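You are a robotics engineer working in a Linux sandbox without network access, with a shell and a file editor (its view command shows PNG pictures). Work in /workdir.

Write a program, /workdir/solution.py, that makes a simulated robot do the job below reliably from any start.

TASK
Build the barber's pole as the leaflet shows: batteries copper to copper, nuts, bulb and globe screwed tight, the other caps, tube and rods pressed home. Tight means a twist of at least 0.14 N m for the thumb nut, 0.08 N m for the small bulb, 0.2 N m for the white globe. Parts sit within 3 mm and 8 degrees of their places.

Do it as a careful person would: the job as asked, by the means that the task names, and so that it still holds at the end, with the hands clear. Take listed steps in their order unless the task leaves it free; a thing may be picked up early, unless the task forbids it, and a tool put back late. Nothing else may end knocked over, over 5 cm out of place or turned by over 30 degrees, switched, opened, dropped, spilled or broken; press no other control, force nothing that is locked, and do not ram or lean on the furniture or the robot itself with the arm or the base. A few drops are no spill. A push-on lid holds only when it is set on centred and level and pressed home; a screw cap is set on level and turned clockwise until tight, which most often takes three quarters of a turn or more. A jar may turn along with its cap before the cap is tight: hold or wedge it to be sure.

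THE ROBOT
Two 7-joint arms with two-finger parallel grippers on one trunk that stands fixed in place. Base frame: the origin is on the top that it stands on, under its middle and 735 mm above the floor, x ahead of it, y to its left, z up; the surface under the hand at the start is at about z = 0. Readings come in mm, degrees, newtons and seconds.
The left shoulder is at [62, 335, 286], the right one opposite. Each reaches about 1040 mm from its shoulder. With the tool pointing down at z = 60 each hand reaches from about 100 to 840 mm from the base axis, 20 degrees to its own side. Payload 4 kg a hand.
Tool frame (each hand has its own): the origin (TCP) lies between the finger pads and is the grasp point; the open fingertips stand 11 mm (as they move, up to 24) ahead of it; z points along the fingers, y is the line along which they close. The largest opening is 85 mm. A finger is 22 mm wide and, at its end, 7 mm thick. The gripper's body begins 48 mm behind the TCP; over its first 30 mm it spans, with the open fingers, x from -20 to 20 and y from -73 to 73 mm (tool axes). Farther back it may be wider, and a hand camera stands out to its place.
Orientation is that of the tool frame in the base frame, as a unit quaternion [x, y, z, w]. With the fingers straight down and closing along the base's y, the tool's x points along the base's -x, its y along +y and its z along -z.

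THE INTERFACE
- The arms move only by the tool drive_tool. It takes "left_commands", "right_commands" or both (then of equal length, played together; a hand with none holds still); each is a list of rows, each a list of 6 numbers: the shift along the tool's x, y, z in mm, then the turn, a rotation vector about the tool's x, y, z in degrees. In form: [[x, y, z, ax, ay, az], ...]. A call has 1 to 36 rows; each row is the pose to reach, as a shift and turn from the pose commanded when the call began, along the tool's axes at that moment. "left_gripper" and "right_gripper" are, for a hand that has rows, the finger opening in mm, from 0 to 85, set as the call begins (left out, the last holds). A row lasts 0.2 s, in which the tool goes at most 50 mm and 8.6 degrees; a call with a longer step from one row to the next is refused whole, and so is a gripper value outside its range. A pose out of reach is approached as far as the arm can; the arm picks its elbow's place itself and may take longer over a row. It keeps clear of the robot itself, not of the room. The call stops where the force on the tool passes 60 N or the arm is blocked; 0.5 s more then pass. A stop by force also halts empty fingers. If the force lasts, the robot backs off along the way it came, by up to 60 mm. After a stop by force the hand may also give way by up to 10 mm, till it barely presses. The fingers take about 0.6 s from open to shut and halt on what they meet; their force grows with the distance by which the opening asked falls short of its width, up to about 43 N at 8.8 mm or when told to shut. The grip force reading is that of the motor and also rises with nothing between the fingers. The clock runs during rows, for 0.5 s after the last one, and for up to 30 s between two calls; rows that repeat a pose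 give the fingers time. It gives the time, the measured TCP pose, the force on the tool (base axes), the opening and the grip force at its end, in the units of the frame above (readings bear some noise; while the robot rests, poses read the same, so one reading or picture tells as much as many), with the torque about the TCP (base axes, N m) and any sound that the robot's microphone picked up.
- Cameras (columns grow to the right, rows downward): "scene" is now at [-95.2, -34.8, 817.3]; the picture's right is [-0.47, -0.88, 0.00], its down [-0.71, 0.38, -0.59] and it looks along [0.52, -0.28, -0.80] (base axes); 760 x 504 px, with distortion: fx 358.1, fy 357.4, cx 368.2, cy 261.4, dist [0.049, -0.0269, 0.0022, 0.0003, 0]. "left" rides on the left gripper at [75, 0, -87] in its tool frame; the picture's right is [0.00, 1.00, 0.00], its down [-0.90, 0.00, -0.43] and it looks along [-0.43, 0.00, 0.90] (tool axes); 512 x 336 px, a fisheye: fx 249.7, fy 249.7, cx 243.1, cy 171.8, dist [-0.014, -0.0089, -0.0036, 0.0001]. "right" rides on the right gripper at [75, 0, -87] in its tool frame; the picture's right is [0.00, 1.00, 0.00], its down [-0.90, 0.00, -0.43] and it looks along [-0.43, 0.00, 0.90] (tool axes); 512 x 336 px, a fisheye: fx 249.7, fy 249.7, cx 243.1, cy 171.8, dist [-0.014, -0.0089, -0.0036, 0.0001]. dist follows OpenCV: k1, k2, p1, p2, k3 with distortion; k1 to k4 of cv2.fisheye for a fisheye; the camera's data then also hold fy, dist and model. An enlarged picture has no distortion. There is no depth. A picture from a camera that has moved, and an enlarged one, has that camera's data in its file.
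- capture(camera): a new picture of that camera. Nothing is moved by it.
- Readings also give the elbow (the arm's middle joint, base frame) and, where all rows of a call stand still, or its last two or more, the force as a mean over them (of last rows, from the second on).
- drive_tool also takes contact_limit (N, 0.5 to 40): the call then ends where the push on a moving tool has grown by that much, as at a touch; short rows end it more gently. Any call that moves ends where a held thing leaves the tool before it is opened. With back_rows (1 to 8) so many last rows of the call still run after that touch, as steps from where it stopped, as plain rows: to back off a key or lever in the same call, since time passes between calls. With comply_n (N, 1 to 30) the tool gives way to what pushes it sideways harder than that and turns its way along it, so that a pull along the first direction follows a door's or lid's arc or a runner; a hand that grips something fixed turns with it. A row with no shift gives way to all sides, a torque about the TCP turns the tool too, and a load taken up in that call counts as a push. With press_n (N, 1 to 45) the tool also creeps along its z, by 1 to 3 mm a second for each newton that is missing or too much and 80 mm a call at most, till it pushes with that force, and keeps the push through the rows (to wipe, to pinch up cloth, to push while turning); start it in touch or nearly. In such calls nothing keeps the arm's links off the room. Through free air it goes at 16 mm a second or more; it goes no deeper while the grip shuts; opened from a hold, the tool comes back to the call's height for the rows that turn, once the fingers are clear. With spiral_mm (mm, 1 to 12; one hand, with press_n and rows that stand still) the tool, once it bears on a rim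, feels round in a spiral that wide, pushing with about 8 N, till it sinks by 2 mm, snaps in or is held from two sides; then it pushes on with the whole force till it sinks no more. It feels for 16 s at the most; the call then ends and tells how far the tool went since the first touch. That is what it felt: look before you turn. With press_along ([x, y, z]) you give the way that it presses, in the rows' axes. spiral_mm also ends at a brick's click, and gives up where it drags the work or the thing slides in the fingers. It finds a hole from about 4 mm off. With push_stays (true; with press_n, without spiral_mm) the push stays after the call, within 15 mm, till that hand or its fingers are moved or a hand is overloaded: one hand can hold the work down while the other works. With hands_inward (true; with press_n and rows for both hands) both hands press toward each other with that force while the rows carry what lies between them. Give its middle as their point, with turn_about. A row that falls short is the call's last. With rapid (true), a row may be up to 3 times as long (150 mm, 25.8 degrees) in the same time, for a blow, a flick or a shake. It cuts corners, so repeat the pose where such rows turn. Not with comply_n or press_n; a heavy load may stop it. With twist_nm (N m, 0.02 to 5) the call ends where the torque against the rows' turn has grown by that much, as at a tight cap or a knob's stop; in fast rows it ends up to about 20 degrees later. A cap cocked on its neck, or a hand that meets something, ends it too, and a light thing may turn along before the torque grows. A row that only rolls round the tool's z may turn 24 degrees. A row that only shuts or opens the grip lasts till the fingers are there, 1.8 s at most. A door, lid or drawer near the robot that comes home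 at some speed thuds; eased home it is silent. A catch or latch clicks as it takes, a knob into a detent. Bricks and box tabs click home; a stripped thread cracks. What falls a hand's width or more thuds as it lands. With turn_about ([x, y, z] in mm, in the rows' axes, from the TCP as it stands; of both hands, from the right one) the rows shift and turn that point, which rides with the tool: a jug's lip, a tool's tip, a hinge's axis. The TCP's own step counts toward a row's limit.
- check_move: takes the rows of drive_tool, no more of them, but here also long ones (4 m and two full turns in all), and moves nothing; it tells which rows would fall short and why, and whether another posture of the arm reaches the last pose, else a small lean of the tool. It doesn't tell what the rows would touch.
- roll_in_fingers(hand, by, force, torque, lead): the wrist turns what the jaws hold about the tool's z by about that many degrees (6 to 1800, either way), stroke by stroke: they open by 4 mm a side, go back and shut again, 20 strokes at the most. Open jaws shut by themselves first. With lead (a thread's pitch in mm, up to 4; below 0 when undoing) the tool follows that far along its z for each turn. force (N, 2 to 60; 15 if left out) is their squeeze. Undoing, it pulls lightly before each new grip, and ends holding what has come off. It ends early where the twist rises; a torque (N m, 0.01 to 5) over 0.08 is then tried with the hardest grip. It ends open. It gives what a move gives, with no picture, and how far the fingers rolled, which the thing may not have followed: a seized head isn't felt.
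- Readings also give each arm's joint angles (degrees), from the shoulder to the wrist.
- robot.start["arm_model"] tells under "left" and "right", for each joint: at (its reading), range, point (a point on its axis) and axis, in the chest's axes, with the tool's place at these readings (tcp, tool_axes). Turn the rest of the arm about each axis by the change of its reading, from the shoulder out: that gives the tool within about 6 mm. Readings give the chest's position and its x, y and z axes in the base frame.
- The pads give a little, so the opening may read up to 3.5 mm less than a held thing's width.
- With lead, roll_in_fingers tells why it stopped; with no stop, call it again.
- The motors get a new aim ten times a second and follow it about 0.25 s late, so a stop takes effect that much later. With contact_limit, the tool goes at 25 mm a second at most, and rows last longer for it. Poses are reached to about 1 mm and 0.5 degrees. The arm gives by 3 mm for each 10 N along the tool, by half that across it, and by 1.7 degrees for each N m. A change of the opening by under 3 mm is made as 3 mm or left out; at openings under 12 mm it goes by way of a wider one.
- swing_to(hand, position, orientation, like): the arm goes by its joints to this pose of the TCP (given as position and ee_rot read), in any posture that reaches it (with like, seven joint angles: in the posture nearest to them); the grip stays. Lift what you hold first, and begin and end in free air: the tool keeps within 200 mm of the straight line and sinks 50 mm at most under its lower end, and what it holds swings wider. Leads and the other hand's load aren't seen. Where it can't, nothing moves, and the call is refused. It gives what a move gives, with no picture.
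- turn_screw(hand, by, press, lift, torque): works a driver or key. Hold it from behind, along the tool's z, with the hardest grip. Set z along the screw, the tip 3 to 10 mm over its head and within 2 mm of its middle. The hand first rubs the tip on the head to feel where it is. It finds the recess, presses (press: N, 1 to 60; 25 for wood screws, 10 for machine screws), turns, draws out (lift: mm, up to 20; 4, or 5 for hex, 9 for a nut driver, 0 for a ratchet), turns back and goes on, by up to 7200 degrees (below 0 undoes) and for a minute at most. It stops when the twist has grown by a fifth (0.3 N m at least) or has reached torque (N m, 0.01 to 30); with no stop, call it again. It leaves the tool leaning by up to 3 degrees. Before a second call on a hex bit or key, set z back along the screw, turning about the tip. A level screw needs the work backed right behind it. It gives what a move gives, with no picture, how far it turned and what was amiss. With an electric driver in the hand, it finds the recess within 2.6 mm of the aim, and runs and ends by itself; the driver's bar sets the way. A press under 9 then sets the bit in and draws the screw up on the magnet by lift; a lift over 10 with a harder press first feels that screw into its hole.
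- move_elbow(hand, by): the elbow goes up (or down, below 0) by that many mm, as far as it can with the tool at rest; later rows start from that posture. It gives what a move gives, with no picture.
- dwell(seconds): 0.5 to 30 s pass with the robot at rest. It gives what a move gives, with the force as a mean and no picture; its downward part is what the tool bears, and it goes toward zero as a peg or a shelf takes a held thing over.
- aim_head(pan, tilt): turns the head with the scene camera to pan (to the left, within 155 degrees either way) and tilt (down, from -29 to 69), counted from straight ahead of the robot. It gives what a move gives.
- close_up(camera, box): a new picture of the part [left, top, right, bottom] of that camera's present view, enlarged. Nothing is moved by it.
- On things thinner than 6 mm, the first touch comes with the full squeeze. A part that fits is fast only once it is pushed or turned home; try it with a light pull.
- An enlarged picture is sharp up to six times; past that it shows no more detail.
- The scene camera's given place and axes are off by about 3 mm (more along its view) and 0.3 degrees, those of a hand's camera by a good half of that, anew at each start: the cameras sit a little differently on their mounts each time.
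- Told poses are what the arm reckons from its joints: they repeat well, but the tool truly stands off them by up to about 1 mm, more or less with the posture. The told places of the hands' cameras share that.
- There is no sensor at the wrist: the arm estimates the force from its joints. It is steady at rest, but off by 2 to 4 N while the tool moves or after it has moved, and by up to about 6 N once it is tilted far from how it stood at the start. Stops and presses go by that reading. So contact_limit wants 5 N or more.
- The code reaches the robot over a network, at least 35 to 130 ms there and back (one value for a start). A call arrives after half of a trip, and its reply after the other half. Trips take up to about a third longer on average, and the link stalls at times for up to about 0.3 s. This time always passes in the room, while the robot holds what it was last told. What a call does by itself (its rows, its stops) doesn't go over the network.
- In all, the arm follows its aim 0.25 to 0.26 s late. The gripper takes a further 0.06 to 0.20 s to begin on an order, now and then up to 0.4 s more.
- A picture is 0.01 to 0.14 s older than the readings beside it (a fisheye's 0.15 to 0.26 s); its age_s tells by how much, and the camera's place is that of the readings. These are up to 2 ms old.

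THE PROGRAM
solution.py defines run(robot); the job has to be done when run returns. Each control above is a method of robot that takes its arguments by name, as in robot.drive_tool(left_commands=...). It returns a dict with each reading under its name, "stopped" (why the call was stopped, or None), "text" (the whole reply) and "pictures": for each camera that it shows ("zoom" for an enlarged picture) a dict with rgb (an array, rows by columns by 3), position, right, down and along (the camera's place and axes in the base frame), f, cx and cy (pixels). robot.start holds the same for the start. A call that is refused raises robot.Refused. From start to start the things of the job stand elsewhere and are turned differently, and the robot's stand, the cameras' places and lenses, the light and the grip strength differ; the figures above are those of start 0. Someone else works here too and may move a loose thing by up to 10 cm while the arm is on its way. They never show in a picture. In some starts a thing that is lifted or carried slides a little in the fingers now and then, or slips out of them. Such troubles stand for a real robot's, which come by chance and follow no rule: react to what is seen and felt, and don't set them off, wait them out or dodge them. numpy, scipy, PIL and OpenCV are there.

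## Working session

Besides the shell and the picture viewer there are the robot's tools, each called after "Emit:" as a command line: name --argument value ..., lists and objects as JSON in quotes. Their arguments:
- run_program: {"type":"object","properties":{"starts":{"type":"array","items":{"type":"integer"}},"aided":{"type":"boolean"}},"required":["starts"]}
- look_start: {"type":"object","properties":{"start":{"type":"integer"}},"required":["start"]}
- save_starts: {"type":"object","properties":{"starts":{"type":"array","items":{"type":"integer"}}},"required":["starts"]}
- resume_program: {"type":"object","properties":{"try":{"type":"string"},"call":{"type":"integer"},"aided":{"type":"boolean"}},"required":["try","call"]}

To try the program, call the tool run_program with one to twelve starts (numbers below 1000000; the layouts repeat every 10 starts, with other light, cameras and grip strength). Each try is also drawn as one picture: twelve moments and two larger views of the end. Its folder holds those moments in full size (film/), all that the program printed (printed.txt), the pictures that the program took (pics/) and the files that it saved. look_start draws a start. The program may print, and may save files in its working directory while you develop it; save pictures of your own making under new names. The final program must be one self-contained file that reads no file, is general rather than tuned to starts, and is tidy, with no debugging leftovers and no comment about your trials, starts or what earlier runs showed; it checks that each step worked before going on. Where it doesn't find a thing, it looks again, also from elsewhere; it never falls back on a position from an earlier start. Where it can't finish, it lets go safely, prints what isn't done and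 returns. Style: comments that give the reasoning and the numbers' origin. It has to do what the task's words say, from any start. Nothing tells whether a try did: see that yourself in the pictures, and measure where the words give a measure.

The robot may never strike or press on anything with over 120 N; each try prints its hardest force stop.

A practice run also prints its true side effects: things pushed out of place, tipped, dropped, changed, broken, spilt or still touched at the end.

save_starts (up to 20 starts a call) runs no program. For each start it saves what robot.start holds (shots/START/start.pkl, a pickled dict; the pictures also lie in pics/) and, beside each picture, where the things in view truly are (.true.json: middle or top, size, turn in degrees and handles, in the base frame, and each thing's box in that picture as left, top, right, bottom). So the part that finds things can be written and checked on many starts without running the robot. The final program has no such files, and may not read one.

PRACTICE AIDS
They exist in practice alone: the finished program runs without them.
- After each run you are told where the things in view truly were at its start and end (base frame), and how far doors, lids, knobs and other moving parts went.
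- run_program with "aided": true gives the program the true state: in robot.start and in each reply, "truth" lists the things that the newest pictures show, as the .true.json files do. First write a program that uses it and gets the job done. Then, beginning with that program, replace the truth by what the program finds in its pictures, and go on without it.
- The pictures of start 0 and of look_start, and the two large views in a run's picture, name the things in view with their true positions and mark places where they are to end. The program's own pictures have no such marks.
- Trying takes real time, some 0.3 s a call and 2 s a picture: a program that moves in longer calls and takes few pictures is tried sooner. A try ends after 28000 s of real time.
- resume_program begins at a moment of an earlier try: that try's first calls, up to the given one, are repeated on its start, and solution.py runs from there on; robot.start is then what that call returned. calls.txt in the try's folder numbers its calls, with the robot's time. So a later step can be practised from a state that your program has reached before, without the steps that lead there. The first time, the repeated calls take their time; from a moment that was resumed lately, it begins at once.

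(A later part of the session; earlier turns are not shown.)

Emit:
run_program --starts '[52,55,58]' --aided true

```text
start 52: the program ran to its end; ended at 1415 s after 589 calls; force stops 0; side effects: none; picture: runs/029_start52/film.png
truly, at the start (base frame, mm): iron pole foot middle [416.0, -204.0, 30.0], turned 128.0 degrees; gear motor middle [612.0, -236.0, 24.0], turned 131.0 degrees; round battery middle [635.0, -534.0, 19.0], turned 132.0 degrees; round battery middle [674.0, -499.0, 19.0], turned 132.0 degrees; red pole cover middle [556.0, -360.0, 23.0], turned 129.0 degrees; striped drum middle [263.0, -141.0, 70.0], turned 141.0 degrees; open sign middle [145.0, 96.0, 25.0], turned 127.0 degrees; thumb nut middle [600.0, -135.0, 7.0], turned 118.0 degrees; thumb nut middle [674.0, -192.0, 7.0], turned 142.0 degrees; ribbed switch cap middle [312.0, 192.0, 8.0], turned 158.0 degrees; drive disc middle [816.0, -346.0, 15.0], turned 152.0 degrees; clear tube middle [190.0, -42.0, 80.0], turned 138.0 degrees; guard rod middle [154.0, -156.0, 92.0], turned 131.0 degrees; guard rod middle [127.0, -125.0, 92.0], turned 131.0 degrees; guard rod middle [101.0, -95.0, 92.0], turned 131.0 degrees; guard rod middle [75.0, -65.0, 92.0], turned 131.0 degrees
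truly, at the end (base frame, mm): iron pole foot middle [416.0, -204.0, 30.0], turned 128.0 degrees; gear motor middle [416.0, -204.0, 36.0], turned 127.0 degrees; round battery middle [383.0, -229.0, 25.0], turned 128.0 degrees; round battery middle [449.0, -179.0, 25.0], turned -52.0 degrees; red pole cover middle [417.0, -203.0, 37.0], turned 128.0 degrees; striped drum middle [417.0, -204.0, 125.0], turned 116.0 degrees; open sign middle [498.0, -133.0, 3.0], turned 137.0 degrees; thumb nut middle [377.0, -153.0, 56.0], turned 123.0 degrees; thumb nut middle [455.0, -254.0, 53.0], turned 127.0 degrees; ribbed switch cap middle [367.0, -242.0, 54.0], turned 116.0 degrees; drive disc middle [416.0, -204.0, 66.0], turned 169.0 degrees; clear tube middle [417.0, -202.0, 127.0], turned 76.0 degrees; guard rod middle [373.0, -189.0, 133.0], turned 126.0 degrees; guard rod middle [460.0, -217.0, 133.0], turned 114.0 degrees; guard rod middle [405.0, -254.0, 133.0], turned -95.0 degrees; guard rod middle [431.0, -160.0, 133.0], turned 113.0 degrees
the guard rod does not go into its place
the blue top plate does not go into its place
the blue top plate does not go into its place
the brass finial does not go into its place

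start 55: the program ran to its end; ended at 615 s after 283 calls; force stops 0; side effects: none; picture: runs/029_start55/film.png
truly, at the start (base frame, mm): iron pole foot middle [480.0, -215.0, 30.0], turned 134.0 degrees; gear motor middle [644.0, -173.0, 24.0], turned 170.0 degrees; round battery middle [759.0, -495.0, 19.0], turned 131.0 degrees; round battery middle [798.0, -461.0, 19.0], turned 131.0 degrees; red pole cover middle [607.0, -406.0, 23.0], turned 126.0 degrees; striped drum middle [305.0, -330.0, 70.0], turned 125.0 degrees; open sign middle [104.0, 40.0, 25.0], turned 158.0 degrees; thumb nut middle [681.0, -255.0, 7.0], turned 144.0 degrees; thumb nut middle [722.0, -214.0, 7.0], turned 123.0 degrees; ribbed switch cap middle [270.0, 125.0, 8.0], turned 160.0 degrees; drive disc middle [730.0, -326.0, 15.0], turned 174.0 degrees; clear tube middle [265.0, -243.0, 80.0], turned 149.0 degrees; guard rod middle [164.0, -161.0, 92.0], turned 131.0 degrees; guard rod middle [138.0, -131.0, 92.0], turned 131.0 degrees; guard rod middle [112.0, -101.0, 92.0], turned 131.0 degrees; guard rod middle [86.0, -70.0, 92.0], turned 131.0 degrees
truly, at the end (base frame, mm): iron pole foot middle [479.0, -215.0, 30.0], turned 133.0 degrees; gear motor middle [480.0, -215.0, 36.0], turned 133.0 degrees; round battery middle [449.0, -243.0, 25.0], turned 133.0 degrees; round battery middle [510.0, -186.0, 25.0], turned -47.0 degrees; red pole cover middle [481.0, -215.0, 37.0], turned 133.0 degrees; striped drum middle [479.0, -216.0, 125.0], turned 137.0 degrees; open sign middle [104.0, 40.0, 25.0], turned 158.0 degrees; thumb nut middle [523.0, -262.0, 53.0], turned 126.0 degrees; thumb nut middle [436.0, -169.0, 53.0], turned 117.0 degrees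; ribbed switch cap middle [434.0, -259.0, 54.0], turned 103.0 degrees; drive disc middle [480.0, -215.0, 66.0], turned -173.0 degrees; clear tube middle [481.0, -215.0, 126.0], turned 133.0 degrees; guard rod middle [164.0, -161.0, 92.0], turned 131.0 degrees; guard rod middle [138.0, -131.0, 92.0], turned 131.0 degrees; guard rod middle [112.0, -101.0, 92.0], turned 131.0 degrees; guard rod middle [86.0, -70.0, 92.0], turned 131.0 degrees
the fingers did not get hold of the red cover
the arm fell short of its goal
the hand cannot get at the clear tube
the hand cannot get at the clear tube
the hand cannot get at the clear tube
trouble the clear tube could not be put in its place

start 58: the program ran to its end; ended at 367 s after 235 calls; force stops 0; side effects: none; picture: runs/029_start58/film.png
truly, at the start (base frame, mm): iron pole foot middle [448.0, -192.0, 30.0], turned 135.0 degrees; gear motor middle [582.0, -150.0, 24.0], turned 146.0 degrees; round battery middle [663.0, -476.0, 19.0], turned 113.0 degrees; round battery middle [711.0, -456.0, 19.0], turned 113.0 degrees; red pole cover middle [546.0, -364.0, 23.0], turned 135.0 degrees; striped drum middle [275.0, -230.0, 70.0], turned 115.0 degrees; open sign middle [157.0, 104.0, 25.0], turned 136.0 degrees; thumb nut middle [630.0, -250.0, 7.0], turned 108.0 degrees; thumb nut middle [712.0, -222.0, 7.0], turned 162.0 degrees; ribbed switch cap middle [379.0, 108.0, 8.0], turned 107.0 degrees; drive disc middle [724.0, -357.0, 15.0], turned 155.0 degrees; clear tube middle [210.0, -69.0, 80.0], turned 135.0 degrees; guard rod middle [182.0, -165.0, 92.0], turned 142.0 degrees; guard rod middle [150.0, -140.0, 92.0], turned 142.0 degrees; guard rod middle [119.0, -116.0, 92.0],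 turned 142.0 degrees; guard rod middle [87.0, -91.0, 92.0], turned 142.0 degrees
truly, at the end (base frame, mm): iron pole foot middle [448.0, -192.0, 30.0], turned 135.0 degrees; gear motor middle [448.0, -192.0, 36.0], turned 135.0 degrees; round battery middle [478.0, -163.0, 25.0], turned -45.0 degrees; round battery middle [418.0, -221.0, 25.0], turned 134.0 degrees; red pole cover middle [450.0, -193.0, 37.0], turned 134.0 degrees; striped drum middle [275.0, -230.0, 70.0], turned 115.0 degrees; open sign middle [157.0, 104.0, 25.0], turned 136.0 degrees; thumb nut middle [635.0, -256.0, 10.0], turned 84.0 degrees; thumb nut middle [712.0, -222.0, 7.0], turned 162.0 degrees; ribbed switch cap middle [379.0, 108.0, 8.0], turned 107.0 degrees; drive disc middle [724.0, -357.0, 15.0], turned 155.0 degrees; clear tube middle [210.0, -69.0, 80.0], turned 135.0 degrees; guard rod middle [182.0, -165.0, 92.0], turned 142.0 degrees; guard rod middle [150.0, -140.0, 92.0], turned 142.0 degrees; guard rod middle [119.0, -116.0, 92.0], turned 142.0 degrees; guard rod middle [87.0, -91.0, 92.0], turned 142.0 degrees
the thumb nut slipped out of the fingers
the thumb nut is nowhere to be seen
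the thumb nut is nowhere to be seen
the thumb nut is nowhere to be seen
trouble the thumb nut could not be put in its place
```

```bash
cd /workdir; grep -v travel runs/029_start52/log.txt | grep -v '^stock' | cut -c1-250
```

```text
 close look iron foot [(0.48, [418.0, -201.3], 127.8)]
mount [ 0.98  0.24 -2.81] [0.11 0.04 0.03] [ 416.74 -203.19] 127.75
== 0 the battery #30 t72
 plan 32 lean 0 rolls -23 116
 sight 0.68 [ 1.1 -0.5] -0.0
 plan 33 lean 0 rolls -23 116
 close look battery [(0.57, [674.8, -499.4], 131.8), (0.11, [685.2, -511.0], -48.1)]
 plan 33 lean 0 rolls -23 116
 still there 0.77 [-0.1 -0.1 -0.6]
 in hand 0.83 [-0.7 -0.2  1.9] w 26.0
 in hand 0.85 [-1.1  2.1  1.8] w 25.5
  touch #46 [-0.2  0.5 -0.2] F6 T(450 -179 z11 y-52 t3) 
  eased #47 [0. 0. 0.] F5 T(450 -179 z11 y-52 t3) 
 inspect 0.79 [ 0.2  0.1 -0.2] T(450 -179 z11 y-52 t3)
== 1 the battery #50 t105
 plan 17 lean 0 rolls -19 -60
 sight 0.69 [-1.3  0.5] -0.1
 plan 15 lean 0 rolls -19 -61
 close look battery [(0.55, [636.7, -532.8], 131.8), (0.11, [647.1, -544.4], -48.1)]
 plan 13 lean 0 rolls -19 -61
 still there 0.86 [-0.1 -0.1 -0.9]
 in hand 0.83 [-0.8 -0.1  2. ] w 26.0
 in hand 0.86 [-0.6 -0.1  1.6] w 25.5
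  touch #65 [-0.3 -0.5 -0.2] F4 T(383 -229 z11 y128 t4) 
  eased #65 [0. 0. 0.] F4 T(383 -229 z11 y128 t4) 
 inspect 0.83 [ 0.3  0.2 -1.7] T(383 -229 z10 y128 t7)
== 2 the motor #68 t134
 plan 32 lean 0 rolls 41 27
 sight 0.65 [ 0.7 -0.6] 0.1
 plan 29 lean 0 rolls 41 27
 close look motor [(0.77, [612.9, -235.8], 131.4), (0.18, [620.5, -244.3], 131.7)]
 plan 29 lean 0 rolls 41 27
 still there 0.73 [ 0.4 -0.5 -0.3]
 in hand 0.73 [-1.2  1.4  2.2] w 32.4
 in hand 0.78 [-1.   0.5  1.6] w 32.4
  touch #82 [ 0.3 -0.3 -0.1] F6 T(416 -204 z12 y127 t0) 
  eased #83 [0. 0. 0.] F3 T(417 -204 z12 y127 t0) 
 inspect 0.72 [ 0.7 -0.9 -1.2] T(417 -204 z12 y127 t0)
== 3 the red cover #86 t158
 plan 13 lean 0 rolls -38 -63
 sight 0.75 [-0.1  1.3] 0.0
 marks 0.82 [-0. -0.] 0.0
 plan 12 lean 0 rolls -38 -63
 close look red cover [(0.51, [555.9, -359.4], 129.2)]
 plan 11 lean 0 rolls -38 -63
 still there 0.63 [ 0.3  0.3 -2. ]
 in hand 0.70 [ 0.2 -0.5  0.9] w 52.0
 in hand 0.72 [ 0.1 -0.2  1. ] w 52.0
  touch #100 [ 0.2 -0.3  0.4] F-0 T(417 -203 z14 y128 t0) 
  eased #100 [0. 0. 0.] F-0 T(417 -203 z14 y128 t0) 
 inspect 0.65 [ 0.2  0.1 -2.1] T(417 -203 z14 y128 t0)
== 4 the thumb nut #103 t184
 plan 18 lean 0 rolls -54 -54
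 sight 0.64 [ 0.4 -0.2] 0.2
 marks 0.73 [-1.3 -0.8] 0.0
 plan 20 lean 0 rolls -54 -54
 close look thumb nut [(0.62, [675.0, -191.2], 0.0)]
 plan 20 lean 0 rolls -53 -54
 still there 0.61 [-0.5 -0.5  0.5]
 in hand 0.71 [-0.4 -0.5  1.3] w 21.2
 in hand 0.72 [-1.3 -0.3  2.3] w 21.2
  touch #117 [0.  0.2 5.2] F1 T(456 -254 z52 y144 t0) 
  eased #117 [0. 0. 0.] F1 T(456 -254 z52 y144 t0) 
 rolls -140 140
  turn Mz -0.06 #121 [-0.1 -0.5 -1.1] F0 T(456 -254 z51 y-105 t0) 
  turn Mz -0.14 #123 [-0.7 -1.7 -2.2] F2 T(456 -254 z51 y-14 t0) 
  turn Mz -0.17 #125 [-0.7 -1.3 -2.6] F0 T(456 -254 z50 y84 t0) 
  turn Mz -0.11 #127 [-0.5 -1.1 -2.5] F4 T(456 -254 z49 y-176 t0) 
  turn Mz -0.21 #129 [ 0.1 -0.6 -4.1] F2 T(455 -254 z48 y-61 t0) 
  turn Mz -0.17 #131 [-1.4 -1.7 -4.1] F0 T(456 -254 z48 y31 t0) 
  turn Mz -0.16 #133 [-0.6 -1.  -5.4] F2 T(456 -254 z47 y121 t0) 
  turn Mz -0.07 #135 [-0.6 -1.4 -6. ] F1 T(456 -254 z46 y-148 t0) 
  roll #138 [-0.6 -0.7 -5.9] F0 T(456 -254 z46 y130 t0) fingers rolled: 94.0 | strokes: 3 | stopped: the twist at the wrist rose to the torque asked for
     ['fingers rolled: 94.0', 'strokes: 3', 'stopped: the twist at the wrist rose to the torque asked for'] 296.4 {'fingers rolled': 94.0}
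  roll #139 [-0.7 -0.6 -6. ] F1 T(456 -254 z46 y127 t0) fingers rolled: 11.0 | strokes: 2 | stopped: the twist at the wrist rose to the torque asked for
     ['fingers rolled: 11.0', 'strokes: 2', 'stopped: the twist at the wrist rose to the torque asked for'] 307.6 {'fingers rolled': 11.0}
 inspect 0.52 [ 0.4 -1.7 -5.8] T(456 -254 z46 y127 t0)
== 5 the thumb nut #141 t309
 plan 18 lean 0 rolls 9 8
 sight 0.65 [1.2 0.2] -0.2
 marks 0.68 [-0.8 -1. ] 0.0
 plan 18 lean 0 rolls 29 28
 close look thumb nut [(0.59, [600.8, -135.2], 0.0), (0.17, [594.2, -138.7], 0.0)]
 plan 18 lean 0 rolls 30 28
 still there 0.54 [ 0.2 -0.3 -0.5]
 in hand 0.62 [-0.5  1.   1.4] w 21.2
 in hand 0.66 [-2.6  1.6  4.1] w 21.2
  touch #155 [ 0.3  0.1 10.4] F2 T(379 -151 z59 y125 t0) 
  spiral #156 [-0.8 -2.3  2.8] F3 T(377 -153 z52 y114 t0) went: [-1.9, -2.5, -7.5] | stopped in row 3 : it sank and bears again, or is held from two 
  eased #156 [0. 0. 0.] F3 T(377 -153 z52 y114 t0) went: [-1.9, -2.5, -7.5] | stopped in row 3 : it sank and bears again, or is held from two 
 rolls -20 110
  turn Mz -0.11 #160 [-3.1  1.9 -0.6] F2 T(377 -153 z52 y-23 t0) 
  turn Mz -0.07 #162 [-4.7  2.1 -0.3] F5 T(377 -153 z51 y-90 t0) 
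  turn Mz 0.04 #164 [-5.6  2.  -0.8] F3 T(377 -153 z51 y-157 t0) 
  turn Mz -0.03 #166 [-4.4  2.  -1.3] F3 T(377 -153 z51 y173 t0) 
  turn Mz -0.16 #168 [-5.3  1.9 -2. ] F2 T(377 -153 z51 y113 t0) 
  turn Mz -0.04 #170 [-4.5  2.  -2.5] F3 T(377 -153 z51 y69 t0) 
  turn Mz -0.18 #172 [-4.1  2.  -2.7] F2 T(377 -153 z51 y34 t0) 
  turn Mz -0.15 #174 [-5.3  2.  -2.4] F3 T(377 -153 z51 y-22 t0) 
  turn Mz -0.08 #176 [-6.5  1.9 -3.8] F1 T(377 -153 z51 y-53 t0) 
  turn Mz -0.06 #178 [-4.5  1.7 -3.3] F3 T(377 -153 z50 y-88 t0) 
  turn Mz -0.14 #180 [-4.2  1.9 -4.4] F2 T(377 -153 z50 y-157 t0) 
  turn Mz -0.11 #182 [-6.3  2.  -4. ] F7 T(377 -153 z50 y169 t0) 
  turn Mz -0.12 #184 [-8.   1.9 -5.7] F1 T(377 -153 z50 y137 t0) 
  turn Mz -0.10 #186 [-7.2  1.8 -4.8] F4 T(377 -153 z50 y112 t0) 
  turn Mz -0.11 #188 [-3.4  1.7 -5.9] F3 T(377 -153 z50 y111 t0) 
  turn Mz -0.05 #190 [-4.2  2.  -5.9] F3 T(377 -153 z50 y24 t0) 
  roll #193 [-1.3  2.1 -6.1] F1 T(377 -153 z49 y-151 t0) fingers rolled: 263.0 | strokes: 5 | stopped: the twist at the wrist rose to the torque asked for
     ['fingers rolled: 263.0', 'strokes: 5', 'stopped: the twist at the wrist rose to the torque asked for'] 459.4 {'fingers rolled': 263.0}
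  roll #194 [-1.6  1.5 -6.2] F2 T(377 -153 z49 y123 t0) fingers rolled: 74.0 | strokes: 2 | stopped: the twist at the wrist rose to the torque asked for
     ['fingers rolled: 74.0', 'strokes: 2', 'stopped: the twist at the wrist rose to the torque asked for'] 474.1 {'fingers rolled': 74.0}
 inspect 0.58 [-1.9  0.6  1.2] T(377 -153 z49 y123 t0)
== 6 the switch cap #196 t475
 plan 22 lean 0 rolls -125 -59
 sight 0.67 [-1.4 -0.1] 0.4
 marks 0.98 [0.2 0.2] 0.0
 plan 21 lean 0 rolls 15 21
 close look switch cap [(0.62, [313.9, 192.4], 0.0), (0.22, [316.5, 189.0], 0.0)]
 plan 18 lean 0 rolls 16 21
 still there 0.55 [ 0.4 -0.1  3.2]
 in hand 0.63 [-2.3  1.5  3.2] w 20.0
 in hand 0.66 [-3.3  0.5  4.6] w 20.0
  touch #210 [0.8 0.3 7.4] F2 T(367 -241 z55 y116 t0) 
  spiral #211 [ 0.1 -1.1 -1.5] F3 T(367 -242 z46 y116 t0) went: [-0.4, -1.7, -8.6] | heard: snap | stopped in row 3 : it sank and bears again, or is held from two 
  eased #211 [0. 0. 0.] F3 T(367 -242 z46 y116 t0) went: [-0.4, -1.7, -8.6] | heard: snap | stopped in row 3 : it sank and bears again, or is held from two 
 inspect 0.56 [ 0.7 -1.3 -1.8] T(367 -242 z46 y116 t0)
== 7 the drive disc #214 t504
 plan 55 lean 16 rolls 22 20
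 sight 0.51 [ 0.1 -0.6] -0.1
 marks 0.97 [-0.7 -0.9] 0.0
 plan 55 lean 16 rolls 22 20
 close look drive disc [(0.73, [817.1, -345.9], 0.0), (0.17, [817.4, -356.8], 0.0)]
 plan 55 lean 16 rolls 22 20
 still there 0.75 [ 0.3 -0.9 -0.4]
 in hand 0.66 [-0.9  0.3  1.9] w 16.1
 in hand 0.69 [-0.1  0.1  2. ] w 16.1
  touch #228 [0.4 0.4 1. ] F4 T(416 -204 z52 y170 t0) 
  press16 #229 [1.3 0.4 0.7] F16 T(417 -204 z52 y170 t0) 
  press24 #230 [ 1.4  0.3 -0.5] F22 T(417 -204 z51 y170 t0) heard: snap
  eased #231 [-0.2 -0.   0.1] F10 T(417 -204 z51 y170 t0) 
 inspect 0.69 [ 0.8 -0.1 -2.3] T(416 -204 z51 y170 t0)
== 8 the striped drum #234 t533
 plan 9 lean 0 rolls 46 48
 sight 0.69 [1. 1.] -0.0
 marks 0.63 [0.1 0. ] 0.0
 plan 8 lean 0 rolls 56 58
 close look striped drum [(0.83, [264.2, -140.9], 0.0)]
 plan 8 lean 0 rolls 66 68
 still there 0.73 [ 0.6  0.1 -1.2]
 in hand 0.51 [-1.2  1.6  2.2] w 41.2
 in hand 0.56 [1.  2.  0.9] w 41.2
  touch #248 [0.6 0.2 5.7] F0 T(416 -203 z60 y118 t0) 
  spiral #249 [  1.7  -0.9 -17. ] F2 T(416 -204 z55 y116 t0) went: [-0.4, -3.3, -18.1] | stopped in row 3 : it sank and bears again, or is held from two 
  eased #249 [0. 0. 0.] F2 T(416 -204 z55 y116 t0) went: [-0.4, -3.3, -18.1] | stopped in row 3 : it sank and bears again, or is held from two 
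 inspect 0.66 [ 0.4 -0.1 -0.1] T(417 -204 z55 y116 t0)
== 9 the clear tube #252 t573
 plan 18 lean 0 rolls 23 28
 sight 0.40 [-0.9 -0.5] 0.1
 marks 0.13 [-1.1  0.3] 0.0
 sight 0.42 [ 0.8 -0.3] -0.0
 marks 0.22 [ 0.1 -0. ] 0.0
 sight 0.53 [-1. -0.] 0.1
 marks 0.50 [0.1 0. ] -0.0
 plan 19 lean 0 rolls 23 28
 close look clear tube [(0.39, [191.3, -41.9], 0.0)]
 plan 17 lean 0 rolls 24 28
 still there 0.52 [ 0.1 -0.  -0.7]
 in hand 0.61 [-0.9  1.5  1.3] w 58.9
 in hand 0.62 [-0.2  0.3  1.5] w 58.9
  touch #270 [-1.   0.4 14.2] F3 T(415 -203 z60 y96 t0) 
  spiral #271 [3.2 0.9 1.3] F4 T(419 -203 z47 y96 t1) went: [4.2, -1.1, -12.6] | stopped in row 3 : it sank and bears again, or is held from two 
  press16 #272 [4.9 2.3 0.8] F14 T(420 -203 z46 y96 t1) 
  press24 #273 [ 1.9  1.8 -0.6] F23 T(418 -203 z46 y96 t0) heard: snap
  eased #274 [0. 0. 0.] F12 T(418 -203 z46 y96 t0) 
 inspect 0.58 [ 0.6 -0.7 -2.8] T(417 -203 z46 y96 t0)
== 10 the guard rod #277 t620
 plan 28 lean 0 rolls 76 144
 sight 0.57 [1.2 0.2] -0.1
 plan 27 lean 0 rolls 76 144
 close look guard rod [(0.84, [155.5, -155.1], 0.0)]
 plan 26 lean 0 rolls 86 144
 still there 0.79 [-0.  -0.  -1.3]
 in hand 0.72 [0.2 1.2 1.3] w 9.9
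 in hand 0.70 [-0.1  0.8  1.9] w 9.9
 steer 0.79 0.86 [0.6 0.3] [ 0.  -0.7]
  touch #292 [ 0.4 -0.   1.6] F3 T(371 -197 z47 y149 t0) 
  press16 #293 [ 1.9 -0.8  0.3] F16 T(372 -197 z46 y148 t0) heard: snap
  eased #294 [-0.1  0.   0. ] F7 T(372 -197 z46 y148 t0) 
 inspect 0.75 [0.1 0.2 0. ] T(372 -197 z46 y148 t0)
== 11 the guard rod #297 t648
 plan 29 lean 0 rolls 59 -95
 sight 0.53 [-0.9  0.1] -0.1
 plan 27 lean 0 rolls 49 -95
 close look guard rod [(0.87, [102.7, -95.4], 0.0)]
 plan 26 lean 0 rolls 59 -95
 still there 0.77 [ 0.4  0.4 -1.8]
 in hand 0.70 [0.4 1.  1.2] w 9.9
 in hand 0.33 [ 5.8 -0.6 -1.2] w 9.9
 steer 0.83 0.99 [-0.6  0.3] [-0.2 -4.8]
 steer 0.81 0.83 [-3.8 -1.4] [1. 3.]
 steer 0.81 0.89 [-0.5 -0.6] [-0.6 -0.3]
  touch #317 [ 1.3  0.2 12.6] F2 T(413 -245 z56 y-90 t2) 
 in hand 0.43 [ 7.6  0.2 -0.1] w 9.9
 steer 0.83 0.96 [-1.5  0.7] [-0.7 -0.7]
 steer 0.82 0.89 [ 0.  -0.4] [0. 1.]
  touch #324 [-0.3 -0.3  5.4] F3 T(413 -245 z47 y-91 t3) 
 in hand 0.41 [7.1 0.  8.3] w 9.9
 steer 0.85 0.94 [-2.8  0.4] [0.2 0.9]
 steer 0.82 0.84 [ 0.  -0.2] [0.7 0.6]
  touch #331 [-0.7 -0.1  6.8] F3 T(412 -245 z55 y-91 t4) 
 in hand 0.44 [ 9.4 -0.5  3.1] w 9.9
 steer 0.83 0.97 [ 0.  -0.2] [1. 1.]
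  touch #336 [-0.2 -0.6  5.2] F2 T(413 -245 z55 y-91 t4) 
TROUBLE the guard rod does not go into its place [ 412. -249.   70.] T(412 -245 z75 y-91 t3)
== 11 the guard rod #338 t702
 sight 0.51 [0.4 0.5] 0.2
 in hand 0.36 [10.  -1.2  4.7] w 9.9
 steer 0.85 0.91 [-1.1 -0.4] [-0.2  0.5]
  touch #347 [-0.3 -0.4  2.1] F3 T(413 -245 z55 y-90 t4) 
  press16 #348 [ 0.5 -0.4  2.2] F16 T(413 -245 z55 y-90 t4) 
  press24 #349 [ 1.6 -0.2  2. ] F23 T(414 -245 z55 y-90 t4) 
  press32 #350 [ 2.2  3.4 -0.3] F32 T(414 -243 z55 y-92 t6) heard: pop
  eased #351 [-1.2 -0.2  0.1] F12 T(413 -243 z55 y-92 t5) 
 inspect 0.42 [-0.1 -0.2 -2. ] T(411 -242 z55 y-92 t6)
== 12 the guard rod #354 t736
 plan 19 lean 0 rolls -62 -19
 sight 0.62 [ 0.3 -0.2] -0.0
 plan 20 lean 0 rolls -62 -19
 close look guard rod [(0.89, [127.9, -125.9], 0.0), (0.03, [145.4, -144.1], 0.0)]
 plan 18 lean 0 rolls -62 -19
 still there 0.74 [-0.   0.2 -1.7]
 in hand 0.70 [ 0.3 -0.4  1.3] w 9.7
 in hand 0.58 [ 0.6 -0.6  0.6] w 9.7
 steer 0.82 0.92 [ 0.3 -0.9] [0.3 1.8]
  touch #369 [ 0.8 -0.7  1.2] F1 T(464 -208 z47 y119 t1) 
  press16 #370 [ 0.8 -0.4 -0.2] F17 T(464 -208 z46 y120 t1) heard: snap
  eased #371 [ 0.1 -0.4  0.1] F6 T(464 -208 z46 y120 t1) 
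 inspect 0.76 [ 0.   0.2 -0.3] T(463 -209 z46 y120 t0)
== 13 the guard rod #374 t769
 plan 19 lean 0 rolls 13 61
 sight 0.61 [-0.3 -0.3] -0.1
 plan 21 lean 0 rolls 13 61
 close look guard rod [(0.82, [76.5, -65.7], 0.0)]
 plan 18 lean 0 rolls 13 61
 still there 0.77 [-0.2 -0.  -2.1]
 in hand 0.64 [0.2 1.4 1.2] w 9.7
 in hand 0.59 [0.2 0.8 1.4] w 9.7
 steer 0.83 0.91 [ 0.8 -0.2] [0.1 0.9]
  touch #389 [-0.4  0.8  9.9] F2 T(423 -156 z56 y119 t0) 
 in hand 0.58 [-0.2  1.3  0.7] w 9.7
 steer 0.82 0.97 [0.2 0.5] [ 0.1 -0.5]
  touch #394 [ 0.2 -0.7  1. ] F2 T(424 -157 z47 y120 t1) 
  press16 #395 [ 0.3  0.2 -0.2] F16 T(423 -156 z46 y120 t1) heard: snap
  eased #396 [0.  0.2 0.1] F9 T(423 -157 z46 y120 t1) 
 inspect 0.81 [ 0.3 -0.1 -0.3] T(423 -157 z46 y120 t0)
== 14 the blue top plate #399 t803
 plan 14 lean 0 rolls 2 28
 sight 0.52 [-0.3  0.1] 0.1
 marks 0.51 [ 0.4 -0.4] -0.1
 plan 13 lean 0 rolls 2 28
 close look blue top plate [(0.69, [324.3, -22.5], 42.3)]
 plan 12 lean 0 rolls 2 28
 still there 0.68 [ 0.6 -0.6 -0.1]
 in hand 0.73 [-1.5  0.4  1.1] w 50.8
 in hand 0.71 [-1.4  0.3  1.4] w 50.8
  touch #413 [ 1.1 -0.1 13.6] F-0  heard: pop, pop
  spiral #414 [3.8 3.6 7. ] F4  went: [3.1, 3.8, -6.6] | stopped in row 3 : it sank and bears again, or is held from two 
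 in hand 0.40 [-0.8 -0.2  2. ] w 50.8
  touch #418 [0.1 0.6 7.1] F2  
  spiral #419 [-0.1  0.7  5.7] F8  went: [-0.2, 0.3, -1.2] | heard: pop
TROUBLE the blue top plate does not go into its place [ 418. -203.  230.] 
== 14 the blue top plate #422 t857
 sight 0.48 [-0.  -0.3] -0.1
 marks 0.48 [ 0.5 -0.5] 0.1
 in hand 0.39 [-1.  -0.1  1.7] w 50.8
  touch #428 [0.7 0.8 6.3] F5  
  spiral #429 [ 1.2 -1.   5.5] F10  went: [0.5, -1.0, -0.6]
 in hand 0.42 [-1.6  0.1  2.1] w 50.8
  touch #434 [ 0.1  0.1 11.5] F1  
  spiral #435 [-0.2 -0.4  4.8] F9  went: [-0.3, -0.4, -1.2]
TROUBLE the blue top plate does not go into its place [ 418. -204.  231.] 
== 14 the blue top plate #438 t910
 sight 0.53 [-0.5  0.6] 0.0
 marks 0.52 [ 0.8 -0.3] 0.1
 in hand 0.45 [-1.9  0.2  6.6] w 50.8
  touch #444 [ 0.5 -0.2 -0.8] F3  
  press16 #445 [ 1.7  0.8 -4.9] F15  heard: snap
  eased #446 [-0.7 -0.4  0.2] F8  
 inspect 0.67 [ 0.2 -0.2  0.2] 
== 15 the lamp holder #449 t923
 plan 10 lean 0 rolls 55 58
 sight 0.75 [0.2 0.1] 0.8
 plan 8 lean 0 rolls 65 59
 close look lamp holder [(0.82, [435.8, 28.5], 0.0), (0.14, [432.8, 23.2], 0.0)]
 plan 8 lean 0 rolls 76 69
 still there 0.83 [ 0.4  0.2 -0.9]
 in hand 0.75 [-0.7  1.   2.2] w 24.4
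 in hand 0.73 [-0.6  0.7  2.6] w 24.4
  touch #463 [-0.3  0.5 13. ] F-1  
  press16 #464 [0.4 1.  6. ] F15  
  press24 #465 [ 1.  -0.3 -0.5] F25  heard: snap, snap
  eased #466 [-0.2 -0.2  0.1] F9  
 inspect 0.86 [ 0.9 -0.2 -1.4] 
== 16 the bulb #469 t952
 plan 8 lean 0 rolls 68 69
 sight 0.66 [ 0.3 -0. ] -0.0
 marks 0.67 [0.2 0.1] 0.0
 plan 8 lean 0 rolls 68 69
 close look bulb [(0.79, [395.9, 80.8], 0.0), (0.23, [395.1, 86.6], 0.0)]
 plan 8 lean 0 rolls 69 69
 still there 0.63 [-0.2 -0.1  0.4]
 in hand 0.64 [-0.5  1.   1.3] w 22.8
 in hand 0.63 [-0.1  1.1  1.3] w 22.8
  touch #483 [ 1.1 -0.6  6.3] F3  
  eased #483 [0. 0. 0.] F3  
 rolls -140 140
  turn Mz -0.17 #487 [-0.9  0.7 -0.4] F5  heard: pop
  turn Mz -0.22 #489 [-0.5  0.5 -4. ] F1  
  turn Mz -0.09 #491 [-0.7  0.9 -5. ] F6  
  roll #494 [-0.6 -0.9 -6.4] F2  fingers rolled: 300.0 | strokes: 3
     ['fingers rolled: 300.0', 'strokes: 3'] 1023.6 {'fingers rolled': 300.0}
  roll #495 [-0.8 -0.1 -6.7] F2  fingers rolled: 300.0 | strokes: 5
     ['fingers rolled: 300.0', 'strokes: 5'] 1067.7 {'fingers rolled': 300.0}
  roll #496 [-3.9  1.9 -6.9] F3  fingers rolled: 300.0 | strokes: 5
     ['fingers rolled: 300.0', 'strokes: 5'] 1101.2 {'fingers rolled': 300.0}
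  roll #497 [-4.4 -0.3 -6.8] F2  fingers rolled: 300.0 | strokes: 3
     ['fingers rolled: 300.0', 'strokes: 3'] 1134.4 {'fingers rolled': 300.0}
  roll #498 [-3.7  0.9 -6.6] F3  fingers rolled: 300.0 | strokes: 4
     ['fingers rolled: 300.0', 'strokes: 4'] 1170.3 {'fingers rolled': 300.0}
  roll #499 [-4.8  1.4 -6.7] F2  fingers rolled: 300.0 | strokes: 3
     ['fingers rolled: 300.0', 'strokes: 3'] 1193.2 {'fingers rolled': 300.0}
 inspect 0.75 [-1.3  0.5 -3.1] 
== 17 the white globe #501 t1194
 plan 14 lean 0 rolls -45 -41
 sight 0.56 [-1.8  0.6] 1.2
 plan 12 lean 0 rolls -45 -40
 close look white globe [(0.92, [256.8, 88.7], 0.0), (0.05, [259.2, 106.1], 0.0)]
 plan 12 lean 0 rolls -45 -40
 still there 0.89 [ 0.1 -0.3 -1.3]
 in hand 0.74 [-0.4 -0.5  1.5] w 59.1
 in hand 0.73 [-0.2 -1.2  0.6] w 59.1
  touch #515 [0.5 0.4 7.9] F4  
  eased #515 [0. 0. 0.] F4  
 rolls -140 140
  turn Mz -0.23 #519 [-0.2  0.1 -1.7] F5  
  turn Mz -0.18 #521 [-0.2 -0.3 -3. ] F6  
  turn Mz -0.11 #523 [-0.6 -0.2 -5. ] F5  
  roll #526 [-1.7 -0.1 -5.6] F3  fingers rolled: 104.0 | strokes: 3 | stopped: the twist at the wrist rose to the torque asked for
     ['fingers rolled: 104.0', 'strokes: 3', 'stopped: the twist at the wrist rose to the torque asked for'] 1269.8 {'fingers rolled': 104.0}
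  roll #527 [-0.9 -0.5 -4.8] F5  fingers rolled: 2.0 | strokes: 2 | stopped: the twist at the wrist rose to the torque asked for
     ['fingers rolled: 2.0', 'strokes: 2', 'stopped: the twist at the wrist rose to the torque asked for'] 1281.6 {'fingers rolled': 2.0}
 inspect 0.82 [-0.  -0.2 -0.2] 
== 18 the brass finial #529 t1283
 plan 20 lean 0 rolls -2 10
 sight 0.42 [1.3 0.1] -4.4
 marks 0.88 [ 0.2 -0.1] 0.0
 plan 20 lean 0 rolls 8 5
 close look brass finial [(0.92, [316.4, 132.7], 0.0), (0.13, [307.5, 137.1], 0.0)]
 plan 20 lean 0 rolls 9 5
 still there 0.82 [ 0.3 -0.2 -0.3]
 in hand 0.73 [0.5 0.5 0. ] w 17.7
 in hand 0.73 [ 0.9 -0.4 -0.2] w 17.7
  touch #543 [ 0.6 -0.   9.9] F3  
  spiral #544 [ 0.3 -0.1  9.7] F12  went: [-1.1, -0.5, -0.1]
 in hand 0.69 [ 0.6  0.1 -0.1] w 17.7
  touch #549 [ 0.1  0.6 10.1] F3  
  spiral #550 [-0.6  0.3  9.9] F8  went: [-1.3, 0.0, 0.0]
TROUBLE the brass finial does not go into its place [ 418. -203.  304.] 
== 18 the brass finial #553 t1347
 sight 0.44 [-0.3 -0.7] -1.0
 marks 0.83 [ 0.5 -0.3] 0.0
 in hand 0.73 [ 0.4 -0.1  0.1] w 17.7
  touch #559 [0.6 0.1 3.2] F6  
  press16 #560 [1.  0.6 2.6] F16  
  press24 #561 [1.9 1.2 1.6] F23  heard: snap
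  eased #562 [-1.  -0.4  0.2] F12  
 inspect 0.85 [ 0.1 -0.3  0.4] 
== 19 the sign #565 t1365
 plan 113 lean 32 rolls -21 19
 sight 0.32 [1.4 0. ] 3.0
 marks 0.53 [-1.7 -1.3] 0.0
 plan 116 lean 32 rolls -21 21
 close look sign [(0.95, [146.1, 95.7], 126.8), (0.51, [135.0, 110.6], 126.7)]
 plan 115 lean 32 rolls -21 21
 still there 0.70 [-0.1 -0.8 -0.9]
 in hand 0.78 [0.6 1.4 3.3] w 60.0
 in hand 0.61 [-1.7  1.   0.1] w 60.0
  touch #579 [ 0.3 -0.1 13.5] F4 T(464 -164 z55 y127 t0) 
  spiral #580 [ 1.6 -7.   3.9] F3 T(464 -172 z46 y128 t11) went: [1.9, -6.3, -9.5] | stopped in row 3 : it sank and bears again, or is held from two 
 in hand 0.64 [ 0.1 -0.6 11.1] w 60.0
  touch #584 [-0.1  0.   6.9] F4 T(466 -163 z55 y128 t10) 
  spiral #585 [ 0.6 -7.8 -2.9] F3 T(466 -171 z46 y130 t17) went: [1.1, -6.6, -10.1] | stopped in row 3 : it sank and bears again, or is held from two 
  eased #585 [0. 0. 0.] F3 T(466 -171 z46 y130 t17) went: [1.1, -6.6, -10.1] | stopped in row 3 : it sank and bears again, or is held from two 
 inspect 0.40 [-4.9 -2.5 -8.1] T(498 -133 z0 y137 t90)
DONE 1415.0
```

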